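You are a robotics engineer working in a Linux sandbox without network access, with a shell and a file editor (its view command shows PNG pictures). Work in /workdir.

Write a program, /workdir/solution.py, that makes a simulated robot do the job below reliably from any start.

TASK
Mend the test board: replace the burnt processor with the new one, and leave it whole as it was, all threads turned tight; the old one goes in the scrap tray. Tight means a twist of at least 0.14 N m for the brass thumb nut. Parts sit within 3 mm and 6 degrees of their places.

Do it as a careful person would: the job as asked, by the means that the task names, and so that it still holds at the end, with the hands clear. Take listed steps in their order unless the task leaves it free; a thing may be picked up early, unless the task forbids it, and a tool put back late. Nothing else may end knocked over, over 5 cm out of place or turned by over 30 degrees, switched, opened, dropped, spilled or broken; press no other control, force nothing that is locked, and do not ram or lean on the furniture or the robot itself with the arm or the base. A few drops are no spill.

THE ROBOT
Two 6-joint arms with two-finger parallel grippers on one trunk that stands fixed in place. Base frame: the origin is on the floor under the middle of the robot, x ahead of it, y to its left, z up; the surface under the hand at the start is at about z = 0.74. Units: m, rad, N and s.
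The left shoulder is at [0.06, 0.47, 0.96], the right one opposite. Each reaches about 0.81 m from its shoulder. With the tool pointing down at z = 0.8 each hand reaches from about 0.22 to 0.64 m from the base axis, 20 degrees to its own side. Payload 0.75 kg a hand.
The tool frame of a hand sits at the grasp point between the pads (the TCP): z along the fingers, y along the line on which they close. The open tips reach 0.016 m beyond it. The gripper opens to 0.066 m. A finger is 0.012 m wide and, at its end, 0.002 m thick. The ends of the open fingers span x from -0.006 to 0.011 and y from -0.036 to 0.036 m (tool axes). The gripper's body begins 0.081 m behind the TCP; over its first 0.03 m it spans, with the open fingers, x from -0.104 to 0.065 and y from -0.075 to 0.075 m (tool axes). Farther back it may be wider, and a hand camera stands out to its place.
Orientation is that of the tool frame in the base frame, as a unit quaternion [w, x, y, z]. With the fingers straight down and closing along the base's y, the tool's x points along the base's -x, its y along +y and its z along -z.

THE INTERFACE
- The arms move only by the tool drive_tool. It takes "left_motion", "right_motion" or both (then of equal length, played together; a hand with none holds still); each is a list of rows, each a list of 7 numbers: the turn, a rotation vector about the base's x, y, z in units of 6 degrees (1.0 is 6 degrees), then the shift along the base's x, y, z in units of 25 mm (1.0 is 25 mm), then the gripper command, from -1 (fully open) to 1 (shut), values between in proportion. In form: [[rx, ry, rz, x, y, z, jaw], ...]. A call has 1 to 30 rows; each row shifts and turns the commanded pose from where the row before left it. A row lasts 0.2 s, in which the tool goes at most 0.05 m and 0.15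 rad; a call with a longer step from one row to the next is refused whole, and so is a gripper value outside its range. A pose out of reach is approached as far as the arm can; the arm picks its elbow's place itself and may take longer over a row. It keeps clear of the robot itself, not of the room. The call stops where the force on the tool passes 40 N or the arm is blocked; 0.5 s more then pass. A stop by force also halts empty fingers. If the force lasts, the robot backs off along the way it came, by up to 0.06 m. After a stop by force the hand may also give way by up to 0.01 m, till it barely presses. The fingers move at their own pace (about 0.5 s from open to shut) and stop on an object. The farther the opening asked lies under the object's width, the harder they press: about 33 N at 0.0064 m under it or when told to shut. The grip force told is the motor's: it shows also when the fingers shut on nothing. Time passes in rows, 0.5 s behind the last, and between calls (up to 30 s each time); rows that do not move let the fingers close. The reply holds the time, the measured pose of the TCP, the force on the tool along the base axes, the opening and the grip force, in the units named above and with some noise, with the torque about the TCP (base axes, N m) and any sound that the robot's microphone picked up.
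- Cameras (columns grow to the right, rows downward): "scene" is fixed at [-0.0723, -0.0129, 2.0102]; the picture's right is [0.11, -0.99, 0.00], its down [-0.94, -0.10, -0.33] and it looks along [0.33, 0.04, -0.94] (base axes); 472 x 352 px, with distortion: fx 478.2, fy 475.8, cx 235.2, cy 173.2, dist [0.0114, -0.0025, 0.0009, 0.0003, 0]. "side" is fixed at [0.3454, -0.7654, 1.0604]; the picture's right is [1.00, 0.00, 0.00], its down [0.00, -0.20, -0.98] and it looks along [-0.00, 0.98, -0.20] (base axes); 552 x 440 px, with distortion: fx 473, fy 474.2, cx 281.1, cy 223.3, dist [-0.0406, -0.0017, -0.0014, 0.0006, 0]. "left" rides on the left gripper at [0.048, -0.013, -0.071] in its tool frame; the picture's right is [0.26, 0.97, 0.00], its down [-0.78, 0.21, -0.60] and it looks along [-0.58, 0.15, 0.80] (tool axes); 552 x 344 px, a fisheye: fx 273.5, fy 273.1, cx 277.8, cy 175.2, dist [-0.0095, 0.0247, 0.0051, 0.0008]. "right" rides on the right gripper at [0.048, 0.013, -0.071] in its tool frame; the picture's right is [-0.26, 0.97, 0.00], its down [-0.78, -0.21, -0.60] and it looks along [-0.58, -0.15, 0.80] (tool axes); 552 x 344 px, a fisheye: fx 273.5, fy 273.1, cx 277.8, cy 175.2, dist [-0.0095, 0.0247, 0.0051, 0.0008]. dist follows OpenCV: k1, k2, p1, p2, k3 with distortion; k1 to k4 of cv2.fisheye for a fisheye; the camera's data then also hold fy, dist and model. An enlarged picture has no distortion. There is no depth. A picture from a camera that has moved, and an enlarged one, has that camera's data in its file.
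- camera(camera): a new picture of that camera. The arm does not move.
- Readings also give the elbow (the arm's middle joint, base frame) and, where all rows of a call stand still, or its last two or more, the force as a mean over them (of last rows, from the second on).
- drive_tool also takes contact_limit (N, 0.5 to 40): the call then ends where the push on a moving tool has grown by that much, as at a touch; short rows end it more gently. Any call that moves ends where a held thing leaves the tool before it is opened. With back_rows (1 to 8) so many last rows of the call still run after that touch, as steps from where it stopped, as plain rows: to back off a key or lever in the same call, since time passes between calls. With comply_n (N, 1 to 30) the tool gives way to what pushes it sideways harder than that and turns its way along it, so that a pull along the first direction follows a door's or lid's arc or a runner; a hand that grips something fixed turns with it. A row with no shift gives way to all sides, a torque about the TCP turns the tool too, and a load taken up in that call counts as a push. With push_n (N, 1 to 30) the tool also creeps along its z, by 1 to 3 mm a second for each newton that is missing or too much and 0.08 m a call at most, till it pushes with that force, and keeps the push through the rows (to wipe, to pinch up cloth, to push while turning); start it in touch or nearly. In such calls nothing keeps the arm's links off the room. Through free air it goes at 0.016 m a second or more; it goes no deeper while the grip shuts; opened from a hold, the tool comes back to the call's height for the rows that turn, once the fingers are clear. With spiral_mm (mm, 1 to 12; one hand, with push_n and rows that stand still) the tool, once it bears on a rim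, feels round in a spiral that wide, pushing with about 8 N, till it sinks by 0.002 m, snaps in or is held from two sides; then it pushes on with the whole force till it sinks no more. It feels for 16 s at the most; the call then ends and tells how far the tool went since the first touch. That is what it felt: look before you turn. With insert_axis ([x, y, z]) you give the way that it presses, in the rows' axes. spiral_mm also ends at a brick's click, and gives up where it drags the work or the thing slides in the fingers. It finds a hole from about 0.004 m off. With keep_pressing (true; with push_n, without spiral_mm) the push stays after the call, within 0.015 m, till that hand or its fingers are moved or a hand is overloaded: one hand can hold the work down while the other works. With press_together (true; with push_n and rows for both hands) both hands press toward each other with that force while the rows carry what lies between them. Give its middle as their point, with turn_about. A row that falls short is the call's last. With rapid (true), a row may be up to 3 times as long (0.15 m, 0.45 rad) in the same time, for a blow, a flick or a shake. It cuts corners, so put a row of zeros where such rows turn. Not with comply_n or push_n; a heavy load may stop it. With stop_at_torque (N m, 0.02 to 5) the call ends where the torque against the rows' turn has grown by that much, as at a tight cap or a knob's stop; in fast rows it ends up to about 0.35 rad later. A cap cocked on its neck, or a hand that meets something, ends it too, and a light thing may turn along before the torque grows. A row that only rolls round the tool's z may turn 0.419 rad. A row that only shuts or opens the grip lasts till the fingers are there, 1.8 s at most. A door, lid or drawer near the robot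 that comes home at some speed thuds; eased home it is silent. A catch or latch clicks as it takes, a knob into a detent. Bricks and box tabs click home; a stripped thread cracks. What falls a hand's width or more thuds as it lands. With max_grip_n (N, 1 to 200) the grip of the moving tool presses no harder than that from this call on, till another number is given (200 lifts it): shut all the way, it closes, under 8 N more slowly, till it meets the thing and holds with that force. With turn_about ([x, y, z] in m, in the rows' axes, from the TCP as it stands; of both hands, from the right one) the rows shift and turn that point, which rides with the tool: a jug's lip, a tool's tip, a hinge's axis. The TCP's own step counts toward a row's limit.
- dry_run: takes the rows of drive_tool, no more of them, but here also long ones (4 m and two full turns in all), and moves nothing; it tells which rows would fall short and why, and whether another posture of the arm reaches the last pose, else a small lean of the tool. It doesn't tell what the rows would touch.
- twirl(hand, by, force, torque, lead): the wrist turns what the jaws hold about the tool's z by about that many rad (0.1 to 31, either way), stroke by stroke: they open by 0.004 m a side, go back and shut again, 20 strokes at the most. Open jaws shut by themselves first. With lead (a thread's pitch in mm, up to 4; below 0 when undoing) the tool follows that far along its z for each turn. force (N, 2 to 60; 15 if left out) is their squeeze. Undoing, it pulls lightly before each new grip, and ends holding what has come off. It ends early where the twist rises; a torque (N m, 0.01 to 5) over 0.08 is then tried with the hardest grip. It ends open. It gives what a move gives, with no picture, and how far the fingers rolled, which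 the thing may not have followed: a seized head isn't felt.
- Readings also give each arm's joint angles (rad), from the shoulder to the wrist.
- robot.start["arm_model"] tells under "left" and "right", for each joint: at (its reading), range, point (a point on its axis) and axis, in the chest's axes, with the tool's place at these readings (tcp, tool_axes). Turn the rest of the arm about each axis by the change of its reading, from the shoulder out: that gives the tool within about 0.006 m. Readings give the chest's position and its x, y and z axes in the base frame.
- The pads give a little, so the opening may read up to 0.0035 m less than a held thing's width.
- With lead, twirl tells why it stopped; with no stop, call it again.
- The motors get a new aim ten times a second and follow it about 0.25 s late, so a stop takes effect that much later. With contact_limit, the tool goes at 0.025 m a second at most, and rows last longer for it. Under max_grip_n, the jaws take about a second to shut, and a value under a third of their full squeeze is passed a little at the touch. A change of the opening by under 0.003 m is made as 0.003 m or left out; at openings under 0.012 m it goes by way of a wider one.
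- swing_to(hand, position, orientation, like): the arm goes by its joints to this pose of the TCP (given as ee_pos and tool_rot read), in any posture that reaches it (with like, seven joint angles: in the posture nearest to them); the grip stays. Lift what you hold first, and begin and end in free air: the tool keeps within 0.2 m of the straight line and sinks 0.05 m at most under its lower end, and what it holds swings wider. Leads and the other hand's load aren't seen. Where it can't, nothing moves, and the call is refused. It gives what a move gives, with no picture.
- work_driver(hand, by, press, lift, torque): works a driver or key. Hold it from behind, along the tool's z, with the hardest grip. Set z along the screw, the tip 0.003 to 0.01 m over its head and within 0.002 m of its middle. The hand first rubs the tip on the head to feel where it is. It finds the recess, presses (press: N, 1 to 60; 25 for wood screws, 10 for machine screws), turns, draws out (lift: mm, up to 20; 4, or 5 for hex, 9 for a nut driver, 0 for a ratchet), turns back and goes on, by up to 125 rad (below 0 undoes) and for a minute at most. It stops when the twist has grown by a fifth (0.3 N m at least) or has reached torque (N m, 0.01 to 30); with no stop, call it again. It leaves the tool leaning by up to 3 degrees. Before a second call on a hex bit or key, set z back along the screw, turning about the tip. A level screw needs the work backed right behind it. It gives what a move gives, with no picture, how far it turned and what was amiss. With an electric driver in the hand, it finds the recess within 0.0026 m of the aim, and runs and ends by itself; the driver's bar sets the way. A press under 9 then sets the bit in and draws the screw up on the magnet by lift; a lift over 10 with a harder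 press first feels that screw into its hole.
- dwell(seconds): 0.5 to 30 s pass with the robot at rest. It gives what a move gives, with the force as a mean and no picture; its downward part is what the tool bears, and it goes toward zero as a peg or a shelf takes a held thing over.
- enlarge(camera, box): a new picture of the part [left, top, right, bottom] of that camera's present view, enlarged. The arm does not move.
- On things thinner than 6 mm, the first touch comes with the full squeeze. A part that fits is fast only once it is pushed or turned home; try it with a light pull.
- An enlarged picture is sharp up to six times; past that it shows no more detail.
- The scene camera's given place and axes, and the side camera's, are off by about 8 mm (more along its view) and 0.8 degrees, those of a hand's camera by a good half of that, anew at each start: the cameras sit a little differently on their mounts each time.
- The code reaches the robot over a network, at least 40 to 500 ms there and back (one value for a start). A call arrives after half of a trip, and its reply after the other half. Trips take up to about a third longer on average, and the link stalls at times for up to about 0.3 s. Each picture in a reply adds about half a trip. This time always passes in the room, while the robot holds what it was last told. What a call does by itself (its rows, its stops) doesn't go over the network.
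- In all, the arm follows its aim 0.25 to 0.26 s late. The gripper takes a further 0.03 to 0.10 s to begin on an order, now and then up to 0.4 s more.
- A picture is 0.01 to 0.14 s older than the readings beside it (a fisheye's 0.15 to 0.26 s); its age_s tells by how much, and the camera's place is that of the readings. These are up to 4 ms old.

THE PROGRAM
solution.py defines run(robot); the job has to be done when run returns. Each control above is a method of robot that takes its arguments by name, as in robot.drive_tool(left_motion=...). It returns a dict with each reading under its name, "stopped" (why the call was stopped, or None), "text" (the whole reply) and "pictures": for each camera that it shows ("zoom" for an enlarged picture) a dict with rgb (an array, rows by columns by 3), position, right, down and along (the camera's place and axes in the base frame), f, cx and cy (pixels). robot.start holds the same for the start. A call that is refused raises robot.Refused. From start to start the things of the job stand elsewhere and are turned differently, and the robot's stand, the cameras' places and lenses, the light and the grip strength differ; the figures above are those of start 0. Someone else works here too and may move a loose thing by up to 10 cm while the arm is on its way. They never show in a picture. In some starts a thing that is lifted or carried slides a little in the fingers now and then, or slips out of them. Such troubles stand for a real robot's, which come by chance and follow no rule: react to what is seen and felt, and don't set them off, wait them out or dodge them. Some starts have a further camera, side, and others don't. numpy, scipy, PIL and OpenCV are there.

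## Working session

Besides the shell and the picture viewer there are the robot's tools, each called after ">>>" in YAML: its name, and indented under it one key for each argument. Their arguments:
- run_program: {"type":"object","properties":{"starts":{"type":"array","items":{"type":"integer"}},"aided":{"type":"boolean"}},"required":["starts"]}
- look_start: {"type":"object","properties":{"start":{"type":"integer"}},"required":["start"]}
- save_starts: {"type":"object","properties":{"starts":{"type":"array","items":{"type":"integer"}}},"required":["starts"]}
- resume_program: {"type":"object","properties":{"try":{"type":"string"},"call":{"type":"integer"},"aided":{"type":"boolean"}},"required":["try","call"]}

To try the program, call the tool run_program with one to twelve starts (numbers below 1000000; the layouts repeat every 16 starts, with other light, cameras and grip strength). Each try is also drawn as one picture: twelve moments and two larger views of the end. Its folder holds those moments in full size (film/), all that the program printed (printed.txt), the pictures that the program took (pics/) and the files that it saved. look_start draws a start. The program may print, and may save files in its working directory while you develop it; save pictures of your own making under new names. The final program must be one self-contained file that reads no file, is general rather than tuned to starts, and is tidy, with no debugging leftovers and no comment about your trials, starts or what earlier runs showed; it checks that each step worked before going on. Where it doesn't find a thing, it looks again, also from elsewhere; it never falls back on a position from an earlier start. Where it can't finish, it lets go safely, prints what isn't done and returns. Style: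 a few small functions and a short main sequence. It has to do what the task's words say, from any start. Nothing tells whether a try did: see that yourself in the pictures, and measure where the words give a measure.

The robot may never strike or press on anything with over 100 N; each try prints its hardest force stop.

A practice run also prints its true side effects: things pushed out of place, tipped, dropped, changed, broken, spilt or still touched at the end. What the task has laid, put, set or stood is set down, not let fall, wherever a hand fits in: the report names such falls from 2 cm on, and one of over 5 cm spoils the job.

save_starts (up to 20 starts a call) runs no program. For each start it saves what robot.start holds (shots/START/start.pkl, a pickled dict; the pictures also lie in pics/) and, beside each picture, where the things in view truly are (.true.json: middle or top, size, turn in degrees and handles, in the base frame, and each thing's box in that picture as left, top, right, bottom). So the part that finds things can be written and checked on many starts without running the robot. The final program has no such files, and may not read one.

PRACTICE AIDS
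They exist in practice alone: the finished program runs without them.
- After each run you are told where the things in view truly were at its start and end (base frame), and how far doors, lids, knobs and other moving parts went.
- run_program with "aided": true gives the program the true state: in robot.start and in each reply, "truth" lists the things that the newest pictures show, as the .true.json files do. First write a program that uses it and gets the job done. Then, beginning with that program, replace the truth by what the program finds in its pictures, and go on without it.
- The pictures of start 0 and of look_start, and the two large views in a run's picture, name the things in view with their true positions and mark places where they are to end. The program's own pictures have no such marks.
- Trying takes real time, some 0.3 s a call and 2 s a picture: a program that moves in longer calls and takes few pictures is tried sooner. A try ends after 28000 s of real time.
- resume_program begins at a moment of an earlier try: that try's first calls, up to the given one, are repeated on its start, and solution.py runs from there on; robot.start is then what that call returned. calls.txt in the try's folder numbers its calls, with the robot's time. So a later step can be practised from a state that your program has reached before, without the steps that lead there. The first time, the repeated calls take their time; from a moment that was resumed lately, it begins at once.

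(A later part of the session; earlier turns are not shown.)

```bash
cd /workdir; cat src/c_arm.py
```

```text
# ---------------------------------------------------------------- the arms

JOINTS = [0, 1, 3, 4, 5, 6]
STRAIGHT_ELBOW = 0.196


class Arm:
    """One arm: its joints' readings, their errors, and moves that allow for friction."""

    def __init__(self, robot, side, bench):
        self.robot, self.side, self.bench = robot, side, bench
        self.sign = 1 if side == "left" else -1
        model, chest = robot.start["arm_model"][side], np.array(robot.start["chest position"])
        self.zero = np.array(model["at"])[JOINTS]
        self.points = np.array(model["point"])[JOINTS] + chest
        self.axes = np.array([a / norm(a) for a in np.array(model["axis"])[JOINTS]])
        self.limits = np.array(model["range"])[JOINTS] + np.outer([5, 1, 5, 5, 5, 6], (0.01, -0.01))
        self.limits[2, 0] = STRAIGHT_ELBOW + 0.2
        self.home = frame_of_axes(model["tcp"] + chest, model["tool_axes"])
        self.lens = View(robot.start["pictures"][side])
        self.mount = inv(self.home) @ self.lens.pose
        self.error = np.zeros(15)
        self.doubt = np.diag(np.r_[np.array([1.2, 1.2, 1.5, 2.5, 2.5, 4]) * DEG, np.array([20, 20, 4]) * MM,
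                                   np.array([1.5, 1, 0.01]) * MM, np.array([0.5, 0.5, 0.01]) * DEG] ** 2)
        self.aim = None
        self.bias = np.zeros((2, 6))
        self.opening = OPEN
        self.read(robot.start)
        self.last_seen = self.joints
        self.ready = False

    def read(self, reply):
        self.reply = reply
        self.width = reply[self.side + "_grip_width"]
        turn = Rotation.from_quat(np.roll(reply[self.side + "_tool_rot"], -1)).as_rotvec()
        self.joints = self.descend_on(frame(reply[self.side + "_ee_pos"], turn),
                                      np.array(reply[self.side + "_joint angles"])[JOINTS])[0]

    def chain(self, joints):
        """The tool's pose in the base frame, and how it turns and shifts with each joint."""
        pose, axes, points = np.eye(4), [], []
        for axis, point, angle in zip(self.axes, self.points, joints - self.zero):
            axes.append(pose[:3, :3] @ axis)
            points.append(carry(pose, point))
            link = frame(turn=axis * angle)
            link[:3, 3] = point - link[:3, :3] @ point
            pose = pose @ link
        pose = pose @ self.home
        return pose, np.c_[axes, np.cross(axes, pose[:3, 3] - points)].T

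    def pose(self, joints=None, error=None):
        """Where the tool truly is, in the board's frame."""
        joints = self.joints if joints is None else joints
        error = self.error if error is None else error
        flange = self.bench.base @ self.chain(joints + error[:6])[0]
        return nudged(flange, error[6:9]) @ frame(error[9:12], error[12:])

    def descend_on(self, goal, joints):
        """Joint angles that bring the chain to a pose in the base frame, and the miss that is left."""
        for _ in range(25):
            pose, jacobian = self.chain(joints)
            miss = gap(goal, pose)
            if norm(miss) < 2e-6:
                break
            step = np.linalg.solve(jacobian.T @ jacobian + 1e-5 * np.eye(6), jacobian.T @ miss)
            joints = joints + step / max(1, abs(step[:5]).max() / 0.4)
            joints[2] = max(joints[2], STRAIGHT_ELBOW + 0.05)
        return joints, norm(miss)

    def exact(self, goal):
        """The readings at which the tool truly has this pose, or None if it is out of reach."""
        goal = inv(self.bench.base) @ nudged(goal @ inv(frame(self.error[9:12], self.error[12:])), -self.error[6:9])
        offset = goal[:2, 3] - self.points[0, :2]
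        heading = np.arctan2(offset[1], offset[0]) * self.axes[0, 2]
        joints, miss = self.descend_on(goal, np.array([heading, 0.5, 1.4, 0, 1.3, 0]))
        joints -= self.error[:6]
        joints[5] = np.clip(wrapped(joints[5]), *self.limits[5])
        inside = (joints >= self.limits[:, 0]).all() and (joints <= self.limits[:, 1]).all()
        return joints if inside and miss < 1e-4 else None

    def distance(self, places):
        return norm((places - carry(self.bench.base, self.points[0]))[..., :2], axis=-1)

    def outward(self, pose):
        away = pose[:3, 3] - carry(self.bench.base, self.points[0])
        return away * (1, 1, 0) / norm(away[:2])

    def leaning(self, goal, lean, depth=TIP):
        """The goal, leaning outward about the point that lies so deep beyond the TCP."""
        pivot = frame((0, 0, depth))
        return nudged(goal @ pivot, turn=np.cross(self.outward(goal), (0, 0, lean))) @ inv(pivot)

    def lean_for(self, goal, depth=TIP):
        """The least lean with which the goal is within reach."""
        def reaches(lean):
            return self.exact(self.leaning(goal, lean, depth)) is not None

        least, most = 0.0, next(filter(reaches, np.radians([0, 1, 4, 10, 20, 30, 40])), np.inf)
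        while 0.05 * DEG < most - least < np.inf:
            lean = (least + most) / 2
            least, most = (least, lean) if reaches(lean) else (lean, most)
        return most

    def reaching(self, goal, depth=TIP):
        lean = self.lean_for(goal, depth)
        if lean == np.inf:
            raise Trouble(f"the {self.side} arm does not reach its goal")
        return self.leaning(goal, lean, depth)

    def clearance(self, pose, width):
        """How far the gripper stays from the platform on which the arms stand."""
        x, _, z = carry(inv(self.bench.base) @ pose, gripper(width)).T
        return np.maximum(x - PLATFORM_FRONT, z - PLATFORM_TOP).min()

    def at_ease(self, pose, width):
        """Whether a pose is clear of the platform and the board, and the wrist is neither straight nor at its stop."""
        joints, points = self.exact(pose), carry(pose, gripper(width))
        return (joints is not None and joints[2] < 2.7 and joints[4] > 0.4 and abs(joints[5]) < STROKE
                and self.clearance(pose, width) > 0.012 and (points[abs(points[:, :2]).max(1) < 0.09, 2] > 0.815).all())

    def solve(self, goal):
        return self.exact(self.reaching(goal))

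    def lead(self, joints, way=0):
        """The command at which the joints come to rest at these angles, when they arrive going this way."""
        reach = norm(self.chain(joints)[0][:2, 3] - self.points[0, :2])
        back, forth = self.bias + 1e-3 * np.array([[-2.2, -72 * reach, -13, -2.2, -3.8, -3],
                                                   [2.2, -8 * reach, 0, 2.2, 3.8, 3]])
        return joints + (back + forth) / 2 + way * (forth - back) / 2

    def swing(self, joints):
        """Go by the joints; unlike the rows, this names the command outright."""
        self.aim = self.lead(joints)
        pose = self.chain(self.aim)[0]
        self.read(self.robot.swing_to(hand=self.side, position=pose[:3, 3].tolist(),
                                      orientation=np.roll(Rotation.from_matrix(pose[:3, :3]).as_quat(), 1).tolist(),
                                      like=np.insert(joints, 2, 0).tolist()))

    def drive(self, aims):
        """Send joint commands as rows."""
        jaw = float(np.clip(1 - 2 * self.opening / OPEN, -1, 1))
        poses = [self.chain(aim)[0] for aim in (self.aim, *aims)]
        steps = [gap(after, before) / np.repeat([6 * DEG, 0.025], 3) for before, after in zip(poses, poses[1:])]
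        rows = []
        for step, before, after in zip(steps, (self.aim, *aims), aims):
            count = int(max(norm(step[:3]) / (1.4 if (after - before)[:5].any() else 3.8), norm(step[3:]) / 1.9)) + 1
            rows += [[*(step / count).tolist(), jaw]] * count
        for first in range(0, len(rows), 30):
            self.read(self.robot.drive_tool(**{self.side + "_motion": rows[first:first + 30]}))
            if self.reply["stopped"]:
                self.aim = self.joints
                raise Trouble(self.reply["stopped"])
        self.aim = aims[-1]

    def play(self, path):
        """Drive through joint waypoints, each joint aimed past its point by what its friction holds back."""
        at, way, aims = self.joints, np.zeros(6), []
        for joints in path:
            moving = abs(joints - at) > 0.0006
            way, at = np.where(moving, np.sign(joints - at), way), np.where(moving, joints, at)
            aims.append(self.lead(joints, way))
        self.drive(aims)

    def move(self, goal, stride=0.02):
        """Go to a pose along a straight line."""
        start, end = self.pose(), self.solve(goal)
        shift = goal[:3, 3] - start[:3, 3]
        count = int(max(norm(shift) / stride, abs(end - self.joints).max() / min(5 * stride, 0.1)) + 1)
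        path = []
        for share in np.arange(1, count) / count:
            between = self.pose(self.joints + share * (end - self.joints))
            between[:3, 3] = start[:3, 3] + share * shift
            path.append(self.solve(between))
        self.play(path + [end])

    def travel(self, goal, stride=0.03):
        """A long move; its rows let the command drift, so it is named anew at the end."""
        self.move(goal, stride)
        self.swing(self.joints)

    def grip(self, opening):
        self.opening = opening
        self.drive([self.aim])

    def roll(self, angle, step=0.35):
        """Turn the last joint alone to this angle."""
        count = int(abs(angle - self.aim[5]) / step) + 1
        self.drive(np.linspace(self.aim, np.r_[self.aim[:5], angle], count + 1)[1:])

    def relax(self):
        self.drive([np.r_[self.lead(self.joints)[:3], self.aim[3:]]])

    def trim(self, goal, across=0.6 * MM, up=1.0 * MM):
        """Take up what friction has left of a move, the last bit with the wrist alone."""
        end = self.solve(goal)
        for _ in range(4):
            miss = gap(self.pose(end), self.pose())
            if abs(miss[5]) < up and norm(miss[3:5]) < 2 * MM and norm(miss[:3]) < 1.2 * DEG:
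                break
            change = end - self.joints
            self.play([end])
            self.bias += 0.6 * np.clip(end - self.joints, -0.008, 0.008) * [change < -0.002, change > 0.002]
        self.relax()
        for _ in range(8):
            miss = gap(self.pose(end), self.pose())
            if norm(miss[3:5]) < across:
                return
            if norm(miss[3:5]) > 5 * MM:
                raise Trouble(f"the {self.side} hand is held back")
            self.drive([self.aim + 0.9 * self.by_wrist(miss)])

    def by_wrist(self, miss):
        """The turns of the wrist's joints that take up a miss sideways."""
        return np.r_[0, 0, 0, np.linalg.solve(self.chain(self.joints)[1][2:5, 3:], miss[2:5] * (0.5, 1, 1))]

    def sink(self, goal, press=3 * MM):
        """Go straight down toward a pose in short steps, until it is reached or the hand bears on something."""
        plan, steer, lags = self.pose(), np.zeros(6), [0.0, 0.0]
        way = np.sign(np.round((self.solve(raised(plan, -0.01)) - self.joints) / 0.003))
        while self.pose()[2, 3] > goal[2, 3] + MM and lags[-1] - np.median(lags) < press:
            before, plan = self.pose(), raised(plan, -2 * MM)
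            self.drive([self.lead(self.solve(plan), way) + steer])
            lags.append(self.pose()[2, 3] - plan[2, 3])
            if self.pose()[2, 3] < before[2, 3] - MM:
                steer += 0.7 * self.by_wrist(gap(goal, self.pose()))

    def snap(self, box=None):
        """A picture from the hand, whole or enlarged, placed by the arm's present error."""
        if box is None:
            view = View(self.robot.camera(camera=self.side)["pictures"][self.side])
        else:
            view = View(self.robot.enlarge(camera=self.side, box=box)["pictures"]["zoom"])
        view.pose = self.pose() @ self.mount
        return view

    def box_round(self, points):
        self.lens.pose = self.pose() @ self.mount
        return self.lens.box_round(points)

    def locate(self):
        """Correct the arm's error by the board's print; tells whether the print was seen."""
        box = self.box_round(carry(upright(0, 0, PCB), cuboid(0.19, 0.19, 0, 0)))
        view = self.snap(box if max(box[2] - box[0], box[3] - box[1]) < 260 else None)
        travel = np.minimum(abs(self.joints - self.last_seen), 1.0)
        drift = 0.001 + 0.006 * travel[:5].max() + 0.005 * travel
        self.doubt += np.diag(np.r_[drift, [0.2 * MM] * 3, np.zeros(6)] ** 2)
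        self.last_seen = self.joints
        weight, start = np.linalg.cholesky(inv(self.doubt)).T, self.error
        pixel = view.focus[0] / self.lens.focus[0]
        for reach in (90 if self.doubt[6, 6] > 2e-4 else 30, 8, 3):
            pairs = match_print(view, self.bench.known, reach)
            if pairs is None:
                self.error = start
                return False
            fit = least_squares(lambda error: np.r_[
                softened((view.project(pairs[0], self.pose(error=error) @ self.mount) - pairs[1]).ravel() / pixel, 0.5) / 0.6,
                weight @ (error - start)], self.error, x_scale=0.01)
            self.error = fit.x
            view.pose = self.pose() @ self.mount
        self.doubt = inv(fit.jac.T @ fit.jac)
        return True

    def find_fingers(self):
        """Learn how the camera sits on the hand from the fingertips' outline at two openings."""
        shots = []
        for opening in (0.02, 0.055):
            self.grip(opening)
            view = self.snap([150, 40, 400, 240])
            shots += [(view, finger(self.width, side)) for side in (-1, 1)]
        scores = [-blurred(view.rgb.max(-1), 1.0) for view, _ in shots]

        def shapes(x):
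            return [view.project(corners, frame(x[:3], x[3:]) @ self.mount) for view, corners in shots]

        x, match = fit_outlines(scores, shapes, np.r_[[5 * MM] * 3, [0.15 * DEG] * 3], (45, 30, 20, 12, 6, 3, 2))
        if match > 0.45:
            self.mount = frame(x[:3], x[3:]) @ self.mount
        return match > 0.45

    def resting_place(self):
        return self.bench.base @ downward(0.3, 0.52 * self.sign, 1.02)

    def calibrate(self):
        """Tie the camera to the fingers, and the joints' readings to the board."""
        shoulder = carry(self.bench.base, self.points[0])[:2]
        facing = np.arctan2(-shoulder[1], -shoulder[0])

        def look_from(distance, height, turn):
            x, y = shoulder * max(distance / norm(shoulder), 1 - 0.56 / norm(shoulder))
            self.travel(downward(x, y, height, facing + turn))
            return True

        if not any(look_from(distance, 0.88, 0) and self.find_fingers() for distance in (0.22, 0.17, 0.27)):
            raise Trouble(f"the {self.side} camera does not see its fingers")
        self.opening = OPEN
        if not any([look_from(0.035, 0.91, turn) and self.locate() for turn in (0, -1.5, 1.5)]):
            raise Trouble(f"the {self.side} camera does not see the board")
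        self.ready = True
```

```bash
cd /workdir; cat src/d_parts.py
```

```text
# ---------------------------------------------------------------- the parts

def log_colours(rgb):
    return 100 * np.moveaxis(np.log(np.maximum(rgb, 0) + 10), -1, 0)


def greenness(rgb):
    red, green, blue = log_colours(rgb)
    return np.maximum(green - np.maximum(red, blue), 0)


def yellowness(rgb):
    red, green, blue = log_colours(rgb)
    return np.maximum(np.minimum(red, green) - blue, 0)


def dimmed(rgb):
    """The picture with white glare turned yellow, as the brass under it is."""
    return np.minimum(rgb, np.float32([255, 255, 150]))


def lightness(rgb):
    return log_colours(rgb).mean(0)


class Part:
    """A loose thing. Its frame lies in the middle of its underside; pose is where it was last seen."""
    carrying, sink, leeway, least_match = 0.792, 0.0, 3.5 * MM, 0.5

    def __init__(self, name, pose):
        self.name, self.pose = name, pose

    def ground(self):
        """The place on which it rests."""
        corners = carry(self.pose, self.body)
        return upright(*(corners.min(0) + corners.max(0))[:2] / 2, max(corners[:, 2].min(), TABLE))

    def laid(self, place):
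        return place

    def patches(self, view, places, tint, level, size):
        """The poses of the patches of a colour that have about this size."""
        mask = blurred(tint(view.flatten(places + (0, 0, self.middle))), 1.0) > level
        return [raised(pose, -self.middle) for pose, length, width, fill in blobs(mask, places + (0, 0, self.middle), 5)
                if abs(length - size[0]) < size[2] and abs(width - size[1]) < size[2] and fill > 0.6]

    def fit(self, view, pose, shift, turn, hidden=()):
        """The pose near this one at which the part's edges fit the picture, and how well they do."""
        view = view.scaled(norm(pose[:3, 3] - view.pose[:3, 3]) / view.focus[0] / self.grain)
        score = blurred(self.tint(view.rgb), 1.0)
        score[cv2.dilate(view.silhouette(hidden), np.ones((7, 7))) > 0] = np.nan
        x, match = fit_outlines([score] * len(self.faces),
                                lambda x: [view.project(carry(pose @ frame(x[:3], x[3:]), face)) for face in self.faces],
                                np.r_[shift, turn], self.reaches)
        return pose @ frame(x[:3], x[3:]), match


class Nut(Part):
    """A fallen nut is tipped about its y axis: by a quarter turn it lies, by half a turn it stands on its head."""
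    head, boss = cylinder(10.75 * MM, 8 * MM, 21 * MM), cylinder(5.5 * MM, 0, 8 * MM)
    centre = frame((0, 0, 14.5 * MM))
    body = np.r_[head, boss]
    middle, top, radius = 14 * MM, 21 * MM, 11 * MM
    grain, reaches = 0.25 * MM, (12, 7, 4, 2)
    outline = np.array([[0.0, 0.0]])
    width, opening, carrying, least_match = 20.5 * MM, 36 * MM, 0.804, 0.38

    def tint(self, rgb):
        return np.minimum(yellowness(rgb), 50) if self.tipping() else rgb[..., :2].min(-1) - rgb[..., 2]

    def tipping(self):
        return round(tilt_of(self.pose) / (np.pi / 2)) * np.pi / 2

    @property
    def faces(self):
        return [self.head, self.boss if self.tipping() else self.head[:24]]

    @property
    def sink(self):
        return 5 * MM if self.tipping() else 0.0

    @property
    def grips(self):
        return [self.grip(self.tipping(), yaw) for yaw in np.arange(0, 4, 2 if self.tipping() else 1) * np.pi / 2]

    def grip(self, tipping, yaw=0.0):
        """The grip across the head in which the tool points down when the nut is tipped by this angle."""
        return self.centre @ frame(turn=(0, -tipping, 0)) @ downward(0, 0, 11.5 * MM, yaw) @ frame(
            (-3 * MM * (tipping > 0), 0, 0))

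    def tipped(self, place, tipping):
        """Its pose when it rests with its head over this place."""
        pose = place @ frame(turn=(0, tipping, 0)) @ inv(self.centre)
        return raised(pose, place[2, 3] - carry(pose, self.body)[:, 2].min())

    def laid(self, place):
        return self.tipped(place, self.tipping())

    def attitude(self, view, spot):
        """An upright nut shows its plain top; a fallen one is told by its silhouette."""
        face = lightness(view.flatten(grid(raised(spot, self.top), 6 * MM, MM / 4)))
        if (blurred(face, 2) - blurred(face, 8)).std() < 3.5:
            return spot
        near = view.silhouette([carry(spot, cylinder(17 * MM, 0, self.top))])
        mask = near & (blurred(yellowness(view.rgb), 1.5) > 20)
        middle = np.argwhere(mask).mean(0)

        def likeness(pose):
            drawn = view.silhouette([carry(pose, self.head), carry(pose, self.boss)])
            drawn = np.roll(drawn, np.rint(middle - np.argwhere(drawn).mean(0)).astype(int), (0, 1))
            return (mask & drawn).sum() / (mask | drawn).sum()

        lying = [self.tipped(spot @ upright(0, 0, 0, yaw) @ frame((2.5 * MM, 0, 0)), np.pi / 2)
                 for yaw in np.arange(36) * 10 * DEG]
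        return max([self.tipped(spot, np.pi), *lying], key=likeness)

    def sight(self, view, places):
        return [self.attitude(view, upright(*patch[:3, 3], yaw_of(self.pose)))
                for tint in (yellowness, lambda rgb: yellowness(dimmed(rgb)))
                for patch in self.patches(view, places, tint, 35, (0.025, 0.022, 0.008))
                if (yellowness(view.flatten(grid(raised(patch, self.middle), 13 * MM, MM))) > 35).mean() > 0.12]


class Tray(Part):
    body = cuboid(0.110, 0.085, 0, 22 * MM)
    faces = [body]
    middle, top, radius = 14 * MM, 22 * MM, 70 * MM
    grain, reaches = 0.8 * MM, (12, 7, 4, 2)
    tint = staticmethod(yellowness)

    def sight(self, view, places):
        return self.patches(view, places, yellowness, 45, (0.113, 0.088, 0.014))


class Chip(Part):
    """At yaw 0 its gold corner lies toward -x, +y, as it does in the socket."""
    faces = [np.array([[x, y, z] for z in (0, 1.6)
                       for x, y in ((1, 1), (-0.5, 1), (-1, 0.5), (-1, -1), (1, -1))]) * (18.85, 18.85, 1) * MM]
    body = cuboid(38 * MM, 38 * MM, 0, 4.4 * MM)
    middle, top, radius = 1.6 * MM, 4.4 * MM, 27 * MM
    grain, reaches = 0.18 * MM, (18, 10, 5, 2)
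    grips = [downward(0, 0, TIP + 1.6 * MM, quarter * np.pi / 2) @ frame((-3 * MM, 0, 0)) for quarter in range(4)]
    outline = body[:4, :2] * 0.7
    width, opening, sink, leeway = 28 * MM, 35 * MM, 5 * MM, 2 * MM
    tint = staticmethod(greenness)

    def __init__(self, name, pose, burnt):
        super().__init__(name, pose)
        self.burnt = burnt

    def sight(self, view, places):
        found = []
        for pose in self.patches(view, places, greenness, 14, (0.038, 0.037, 0.007)):
            lid = np.median(view.flatten(grid(raised(pose, self.top), 12 * MM, MM)), axis=(0, 1))
            if (lid[0] > 1.35 * lid[2]) == self.burnt:
                turns = [pose @ upright(0, 0, 0, quarter * np.pi / 2) for quarter in range(4)]
                found.append(max(turns, key=lambda turned: np.percentile(yellowness(
                    view.flatten(grid(turned @ upright(-0.015, 0.015, MM), 4 * MM, MM / 2))), 90)))
        return found


class Block(Part):
    """At yaw 0 its fins and the slot for the bar run along y."""
    faces = [cuboid(1.3 * MM, 58 * MM, 34 * MM, 34 * MM)[:4] + (side * (7.7 + 3.44 * fin) * MM, 0, 0)
             for side in (-1, 1) for fin in range(7)]
    body = cuboid(58 * MM, 58 * MM, 0, 34 * MM)
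    middle, top, radius = 34 * MM, 34 * MM, 41 * MM
    grain, reaches = 0.22 * MM, (5, 3, 2)
    grips = [downward(0, 0, 32 * MM, yaw) @ frame((-2.5 * MM, 0, 0)) for yaw in (-np.pi / 2, np.pi / 2)]
    outline = np.r_[body[:4, :2], [[0, 0.06], [0, -0.06], [0, 0]]]
    width, opening = 57.4 * MM, OPEN
    tint = staticmethod(lightness)

    def sight(self, view, places):
        """Match the stripes of the fins' tops, at every yaw."""
        step = norm(places[1, 0] - places[0, 0])
        light = lightness(view.flatten(places + (0, 0, self.top)))
        ridges = np.clip(blurred(light, 0.3 * MM / step) - blurred(light, 1.4 * MM / step), -15, 15)
        best = (0.3, None)
        for yaw in yaw_of(self.pose) + np.arange(-90, 90, 1.5) * DEG:
            x, y, _ = np.moveaxis(abs(carry(upright(0, 0, 0, -yaw), grid(np.eye(4), 42 * MM, step))), -1, 0) / MM
            stripes = (np.cos((x - 7.7) * 2 * np.pi / 3.44) * (x > 5) * (x < 31) * (y < 29)).astype(np.float32)
            _, top, _, (col, row) = cv2.minMaxLoc(cv2.matchTemplate(ridges, stripes, cv2.TM_CCOEFF_NORMED))
            if top > best[0]:
                best = (top, upright(*places[row + len(x) // 2, col + len(x) // 2], yaw))
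        return [] if best[1] is None else [best[1]]


SLOT = frame((0, 0, 6 * MM))


class Bar(Part):
    body = cuboid(13 * MM, 136 * MM, 0, 9 * MM)
    faces = [body]
    middle, top, radius = 5 * MM, 9 * MM, 69 * MM
    grain, reaches = 0.35 * MM, (12, 7, 4, 2)

    def tint(self, rgb):
        return -log_colours(rgb).max(0)


def free_room(view, places):
    """For each place, how far it lies inside the bare mat round the board."""
    step = norm(places[1, 0] - places[0, 0])
    flat = view.flatten(places)
    colours = np.array([blurred(colour, 1.0) for colour in log_colours(flat)])
    steep = np.hypot(*np.gradient(colours, axis=(1, 2))).max(0) > 3.5
    _, labels = cv2.connectedComponents((~steep & flat.any(-1)).astype(np.uint8), connectivity=4)
    beside = labels[abs(abs(places[..., :2]).max(-1) - 0.115) < 0.008]
    mat = cv2.morphologyEx((labels == np.bincount(beside[beside > 0]).argmax()).astype(np.uint8),
                           cv2.MORPH_CLOSE, np.ones((3, 3)))
    return cv2.distanceTransform(np.pad(mat, 1), cv2.DIST_L2, 5)[1:-1, 1:-1] * step
```

```bash
cd /workdir; cat src/e_hand.py
```

```text
# ---------------------------------------------------------------- handling

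HOVER = 0.86
BAR_TOP = 0.778
STUD_TOP = 0.784
STUDS = [upright(0, 0.06, BAR_TOP), upright(0, -0.06, BAR_TOP)]
SOCKET = upright(0, 0, 0.759)
SEAT = upright(0, 0, 0.763)
TRAY_FLOOR = 0.744
PITCH = 1 * MM
SNUG, TIGHT = 0.2, 0.3  # motor torques; the joint's friction takes up to a third of them
ROLL_STIFFNESS = 7.0


class Hand(Arm):
    """An arm that takes parts and sets them down; hold is the held part's pose in the tool frame."""
    part = hold = None

    def view_of(self, part, pose, margin):
        return self.snap(self.box_round(carry(pose, cylinder(part.radius + margin, 0, part.top))))

    def fingers(self, pose, length=0.02):
        return [carry(pose, finger(self.width, side, length)) for side in (-1, 1)]

    def examine(self, part, pose, shift=(2, 2, 2), turn=(1, 1, 3)):
        """The part's pose, measured where it should be within so many mm and degrees."""
        pose, match = part.fit(self.view_of(part, pose, 6 * MM), pose, np.multiply(shift, MM),
                               np.multiply(turn, DEG), self.fingers(self.pose(), 0.06))
        if match < part.least_match:
            raise Trouble(f"the {part.name} is not as it should be")
        return pose

    def spot(self, part, goal):
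        """Measure a part near its last place from over the goal, or else from either side of it."""
        for side in (0, 1, -1):
            self.hover(nudged(goal, (0.02 * abs(side), 0.03 * side, 0)))
            seen = part.sight(self.view_of(part, part.pose, 0.025), grid(part.ground(), part.radius + 0.03, 0.4 * MM))
            if seen:
                part.pose = min(seen, key=lambda pose: apart(pose, part.pose))
                part.pose = level(self.examine(part, part.pose, (4, 4, 8), (2, 2, 3)))
                return
        raise Trouble(f"the {part.name} is not at its last place")

    def rise(self):
        if self.pose()[2, 3] < HOVER - 0.01:
            self.move(at_height(self.pose(), HOVER), 0.015)

    def hover(self, goal, height=HOVER):
        self.rise()
        self.travel(at_height(goal, height))
        self.locate()

    def rolled(self, goal, angle):
        """The goal within reach, with the last joint at this angle."""
        return self.pose(np.r_[self.exact(self.reaching(goal, 0.012))[:5], angle])

    def surround(self, part, grasp):
        """Bring the open fingers round a part; grasp() gives the tool's pose for the part's latest one."""
        self.opening = part.opening
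        self.spot(part, grasp())
        above = carry(part.pose, part.body)[:, 2].max() - np.min(self.fingers(grasp()), (0, 1))[2] + 7 * MM
        self.travel(at_height(grasp(), max(grasp()[2, 3] + above + 0.015, 0.825)))
        self.move(raised(grasp(), above), 0.008)
        self.locate()
        part.pose = level(self.examine(part, part.pose))
        self.trim(raised(grasp(), above))
        self.lower(grasp(), part.sink, part)

    def lower(self, goal, beyond, part):
        self.sink(raised(goal, -beyond))
        if self.pose()[2, 3] > goal[2, 3] + part.leeway:
            raise Trouble(f"something is in the way at the {part.name}")

    def close_on(self, part):
        self.grip(0.0)
        if abs(self.width - part.width) > 2.5 * MM:
            raise Trouble(f"the fingers missed the {part.name}")

    def pick(self, part, target, grip=None):
        """Take a part, in the grip that is easiest on the wrist and clear of the platform here and at the target."""
        def strain(grip):
            poses = [self.reaching(pose @ grip) for pose in (part.pose, target)]
            return sum(self.exact(pose)[5] ** 2 + max(10 - self.clearance(pose, part.opening) / MM, 0) for pose in poses)

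        self.surround(part, lambda: self.reaching(part.pose @ (min(part.grips, key=strain) if grip is None else grip)))
        self.close_on(part)
        self.part, self.hold = part, inv(self.pose()) @ part.pose
        self.hold[1, 3] = 0

    def resting(self, pose, height):
        """The tool's pose that holds the part over this pose, with the lowest of part and fingers at this height."""
        goal = self.reaching(at_height(pose, height) @ inv(self.hold), self.hold[2, 3])
        return raised(goal, height - self.lowest(goal))

    def lowest(self, pose):
        return np.concatenate([carry(pose @ self.hold, self.part.body), *self.fingers(pose)])[:, 2].min()

    def holds(self):
        if self.part and abs(self.width - self.part.width) > 3.5 * MM:
            self.part = None
        return self.part is not None

    def check_hold(self):
        """Make sure that the part is still held, and measure how it lies in the fingers."""
        part = self.part
        part.pose = self.pose() @ self.hold
        if not self.holds():
            raise Trouble(f"the {part.name} slipped from the fingers")
        part.pose = self.examine(part, part.pose, (3, 3, 3), (2, 4, 2))
        self.hold = inv(self.pose()) @ part.pose

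    def lift(self, height):
        self.move(raised(self.pose(), height - self.lowest(self.pose())), 0.006)

    def carry_to(self, target, height=None):
        height = height or self.part.carrying
        self.lift(height)
        self.check_hold()
        self.travel(self.resting(target, height), 0.015)
        self.locate()
        self.check_hold()

    def line_up(self, target, height):
        """Hold the part exactly over the target, at this height."""
        self.move(self.resting(target, height), 0.006)
        self.locate()
        self.check_hold()
        self.trim(self.resting(target, height))

    def set_down(self, target, height):
        self.lower(self.resting(target, height), 6 * MM, self.part)
        self.part.pose = level(self.pose() @ self.hold)
        self.let_go()

    def park(self, target, height=TABLE, carrying=None):
        self.carry_to(target, carrying)
        self.move(self.resting(target, height + 8 * MM), 0.008)
        self.check_hold()
        self.set_down(target, height)

    def let_go(self):
        self.relax()
        self.grip(min(max(self.opening, self.part.opening if self.part else self.width + 0.015), OPEN))
        self.part = None
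        self.move(raised(self.pose(), 0.02), 0.005)

    def lifts(self):
        """Pull lightly; tells whether the held nut comes along."""
        before, aim = self.pose(), self.aim
        self.move(raised(before, 4.5 * MM))
        if self.pose()[2, 3] > before[2, 3] + 2.2 * MM:
            return True
        self.drive([aim])
        return False

    def reach_for(self, nut, stud, angle):
        """Bring the open fingers round a nut on its stud, with the last joint at this angle."""
        self.surround(nut, lambda: self.rolled(at_height(stud, nut.pose[2, 3]) @ nut.grip(0), angle))
        nut.pose = at_height(stud, nut.pose[2, 3])

    def regrip(self, nut, angle):
        """Let go of a nut on its stud, roll back to this angle, measure its height and take it again."""
        self.relax()
        self.grip(nut.opening)
        self.roll(angle)
        self.swing(self.joints)
        self.locate()
        nut.pose = raised(nut.pose, 0.4 * (self.examine(nut, nut.pose, (0.2, 0.2, 4), (0.5, 0.5, 1)) - nut.pose)[2, 3])
        self.trim(self.rolled(nut.pose @ nut.grip(0), angle), 0.8 * MM, 2 * MM)
        self.relax()
        self.close_on(nut)

    def turn(self, nut, angle):
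        nut.pose = raised(nut.pose, PITCH * (angle - self.joints[5]) / 2 / np.pi)
        self.roll(angle, 0.17)

    def unscrew(self, nut):
        for _ in range(14):
            self.regrip(nut, -STROKE)
            self.turn(nut, STROKE)
            hold = inv(self.pose()) @ nut.pose
            if self.lifts():
                self.part, self.hold = nut, hold
                return
        raise Trouble(f"the {nut.name} does not come off")

    def start_thread(self, stud):
        """Press the held nut on its stud and turn until it has caught."""
        nut = self.part
        self.roll(STROKE)
        self.swing(self.joints)
        place = upright(*stud[:3, 3], yaw_of(self.pose() @ self.hold))
        self.line_up(place, STUD_TOP + 10 * MM)
        self.lower(self.resting(place, STUD_TOP), 6 * MM, nut)
        self.roll(-STROKE, 0.2)
        if self.lifts():
            raise Trouble(f"the {nut.name} does not catch its thread")
        self.part, nut.pose = None, at_height(stud, STUD_TOP - PITCH)

    def twist(self):
        """The clockwise torque on a nut, from the reading and from how far the last joint trails."""
        return (self.reply[self.side + "_torque"][2] + ROLL_STIFFNESS * (self.joints[5] - self.aim[5])) / 2

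    def screw_down(self, nut, floor=0.0):
        """Turn a nut down to this height, or until it is tight or the fingers keep slipping round it."""
        snug = 0
        for _ in range(16):
            self.regrip(nut, STROKE)
            for angle in np.linspace(STROKE, -STROKE, 19 if nut.pose[2, 3] < BAR_TOP + 2 * MM else 5)[1:]:
                self.turn(nut, angle)
                snug = snug + 1 if self.twist() > SNUG else 0
                if nut.pose[2, 3] < floor or snug >= (3 if self.twist() > TIGHT else 10):
                    return self.let_go()
                if snug and snug % 2 == 0:
                    break
        raise Trouble(f"the {nut.name} does not get tight")


def level(pose):
    """The pose without its tilt, if that is too small to be real."""
    return upright(*pose[:3, 3], yaw_of(pose)) if tilt_of(pose) < 4 * DEG else pose
```

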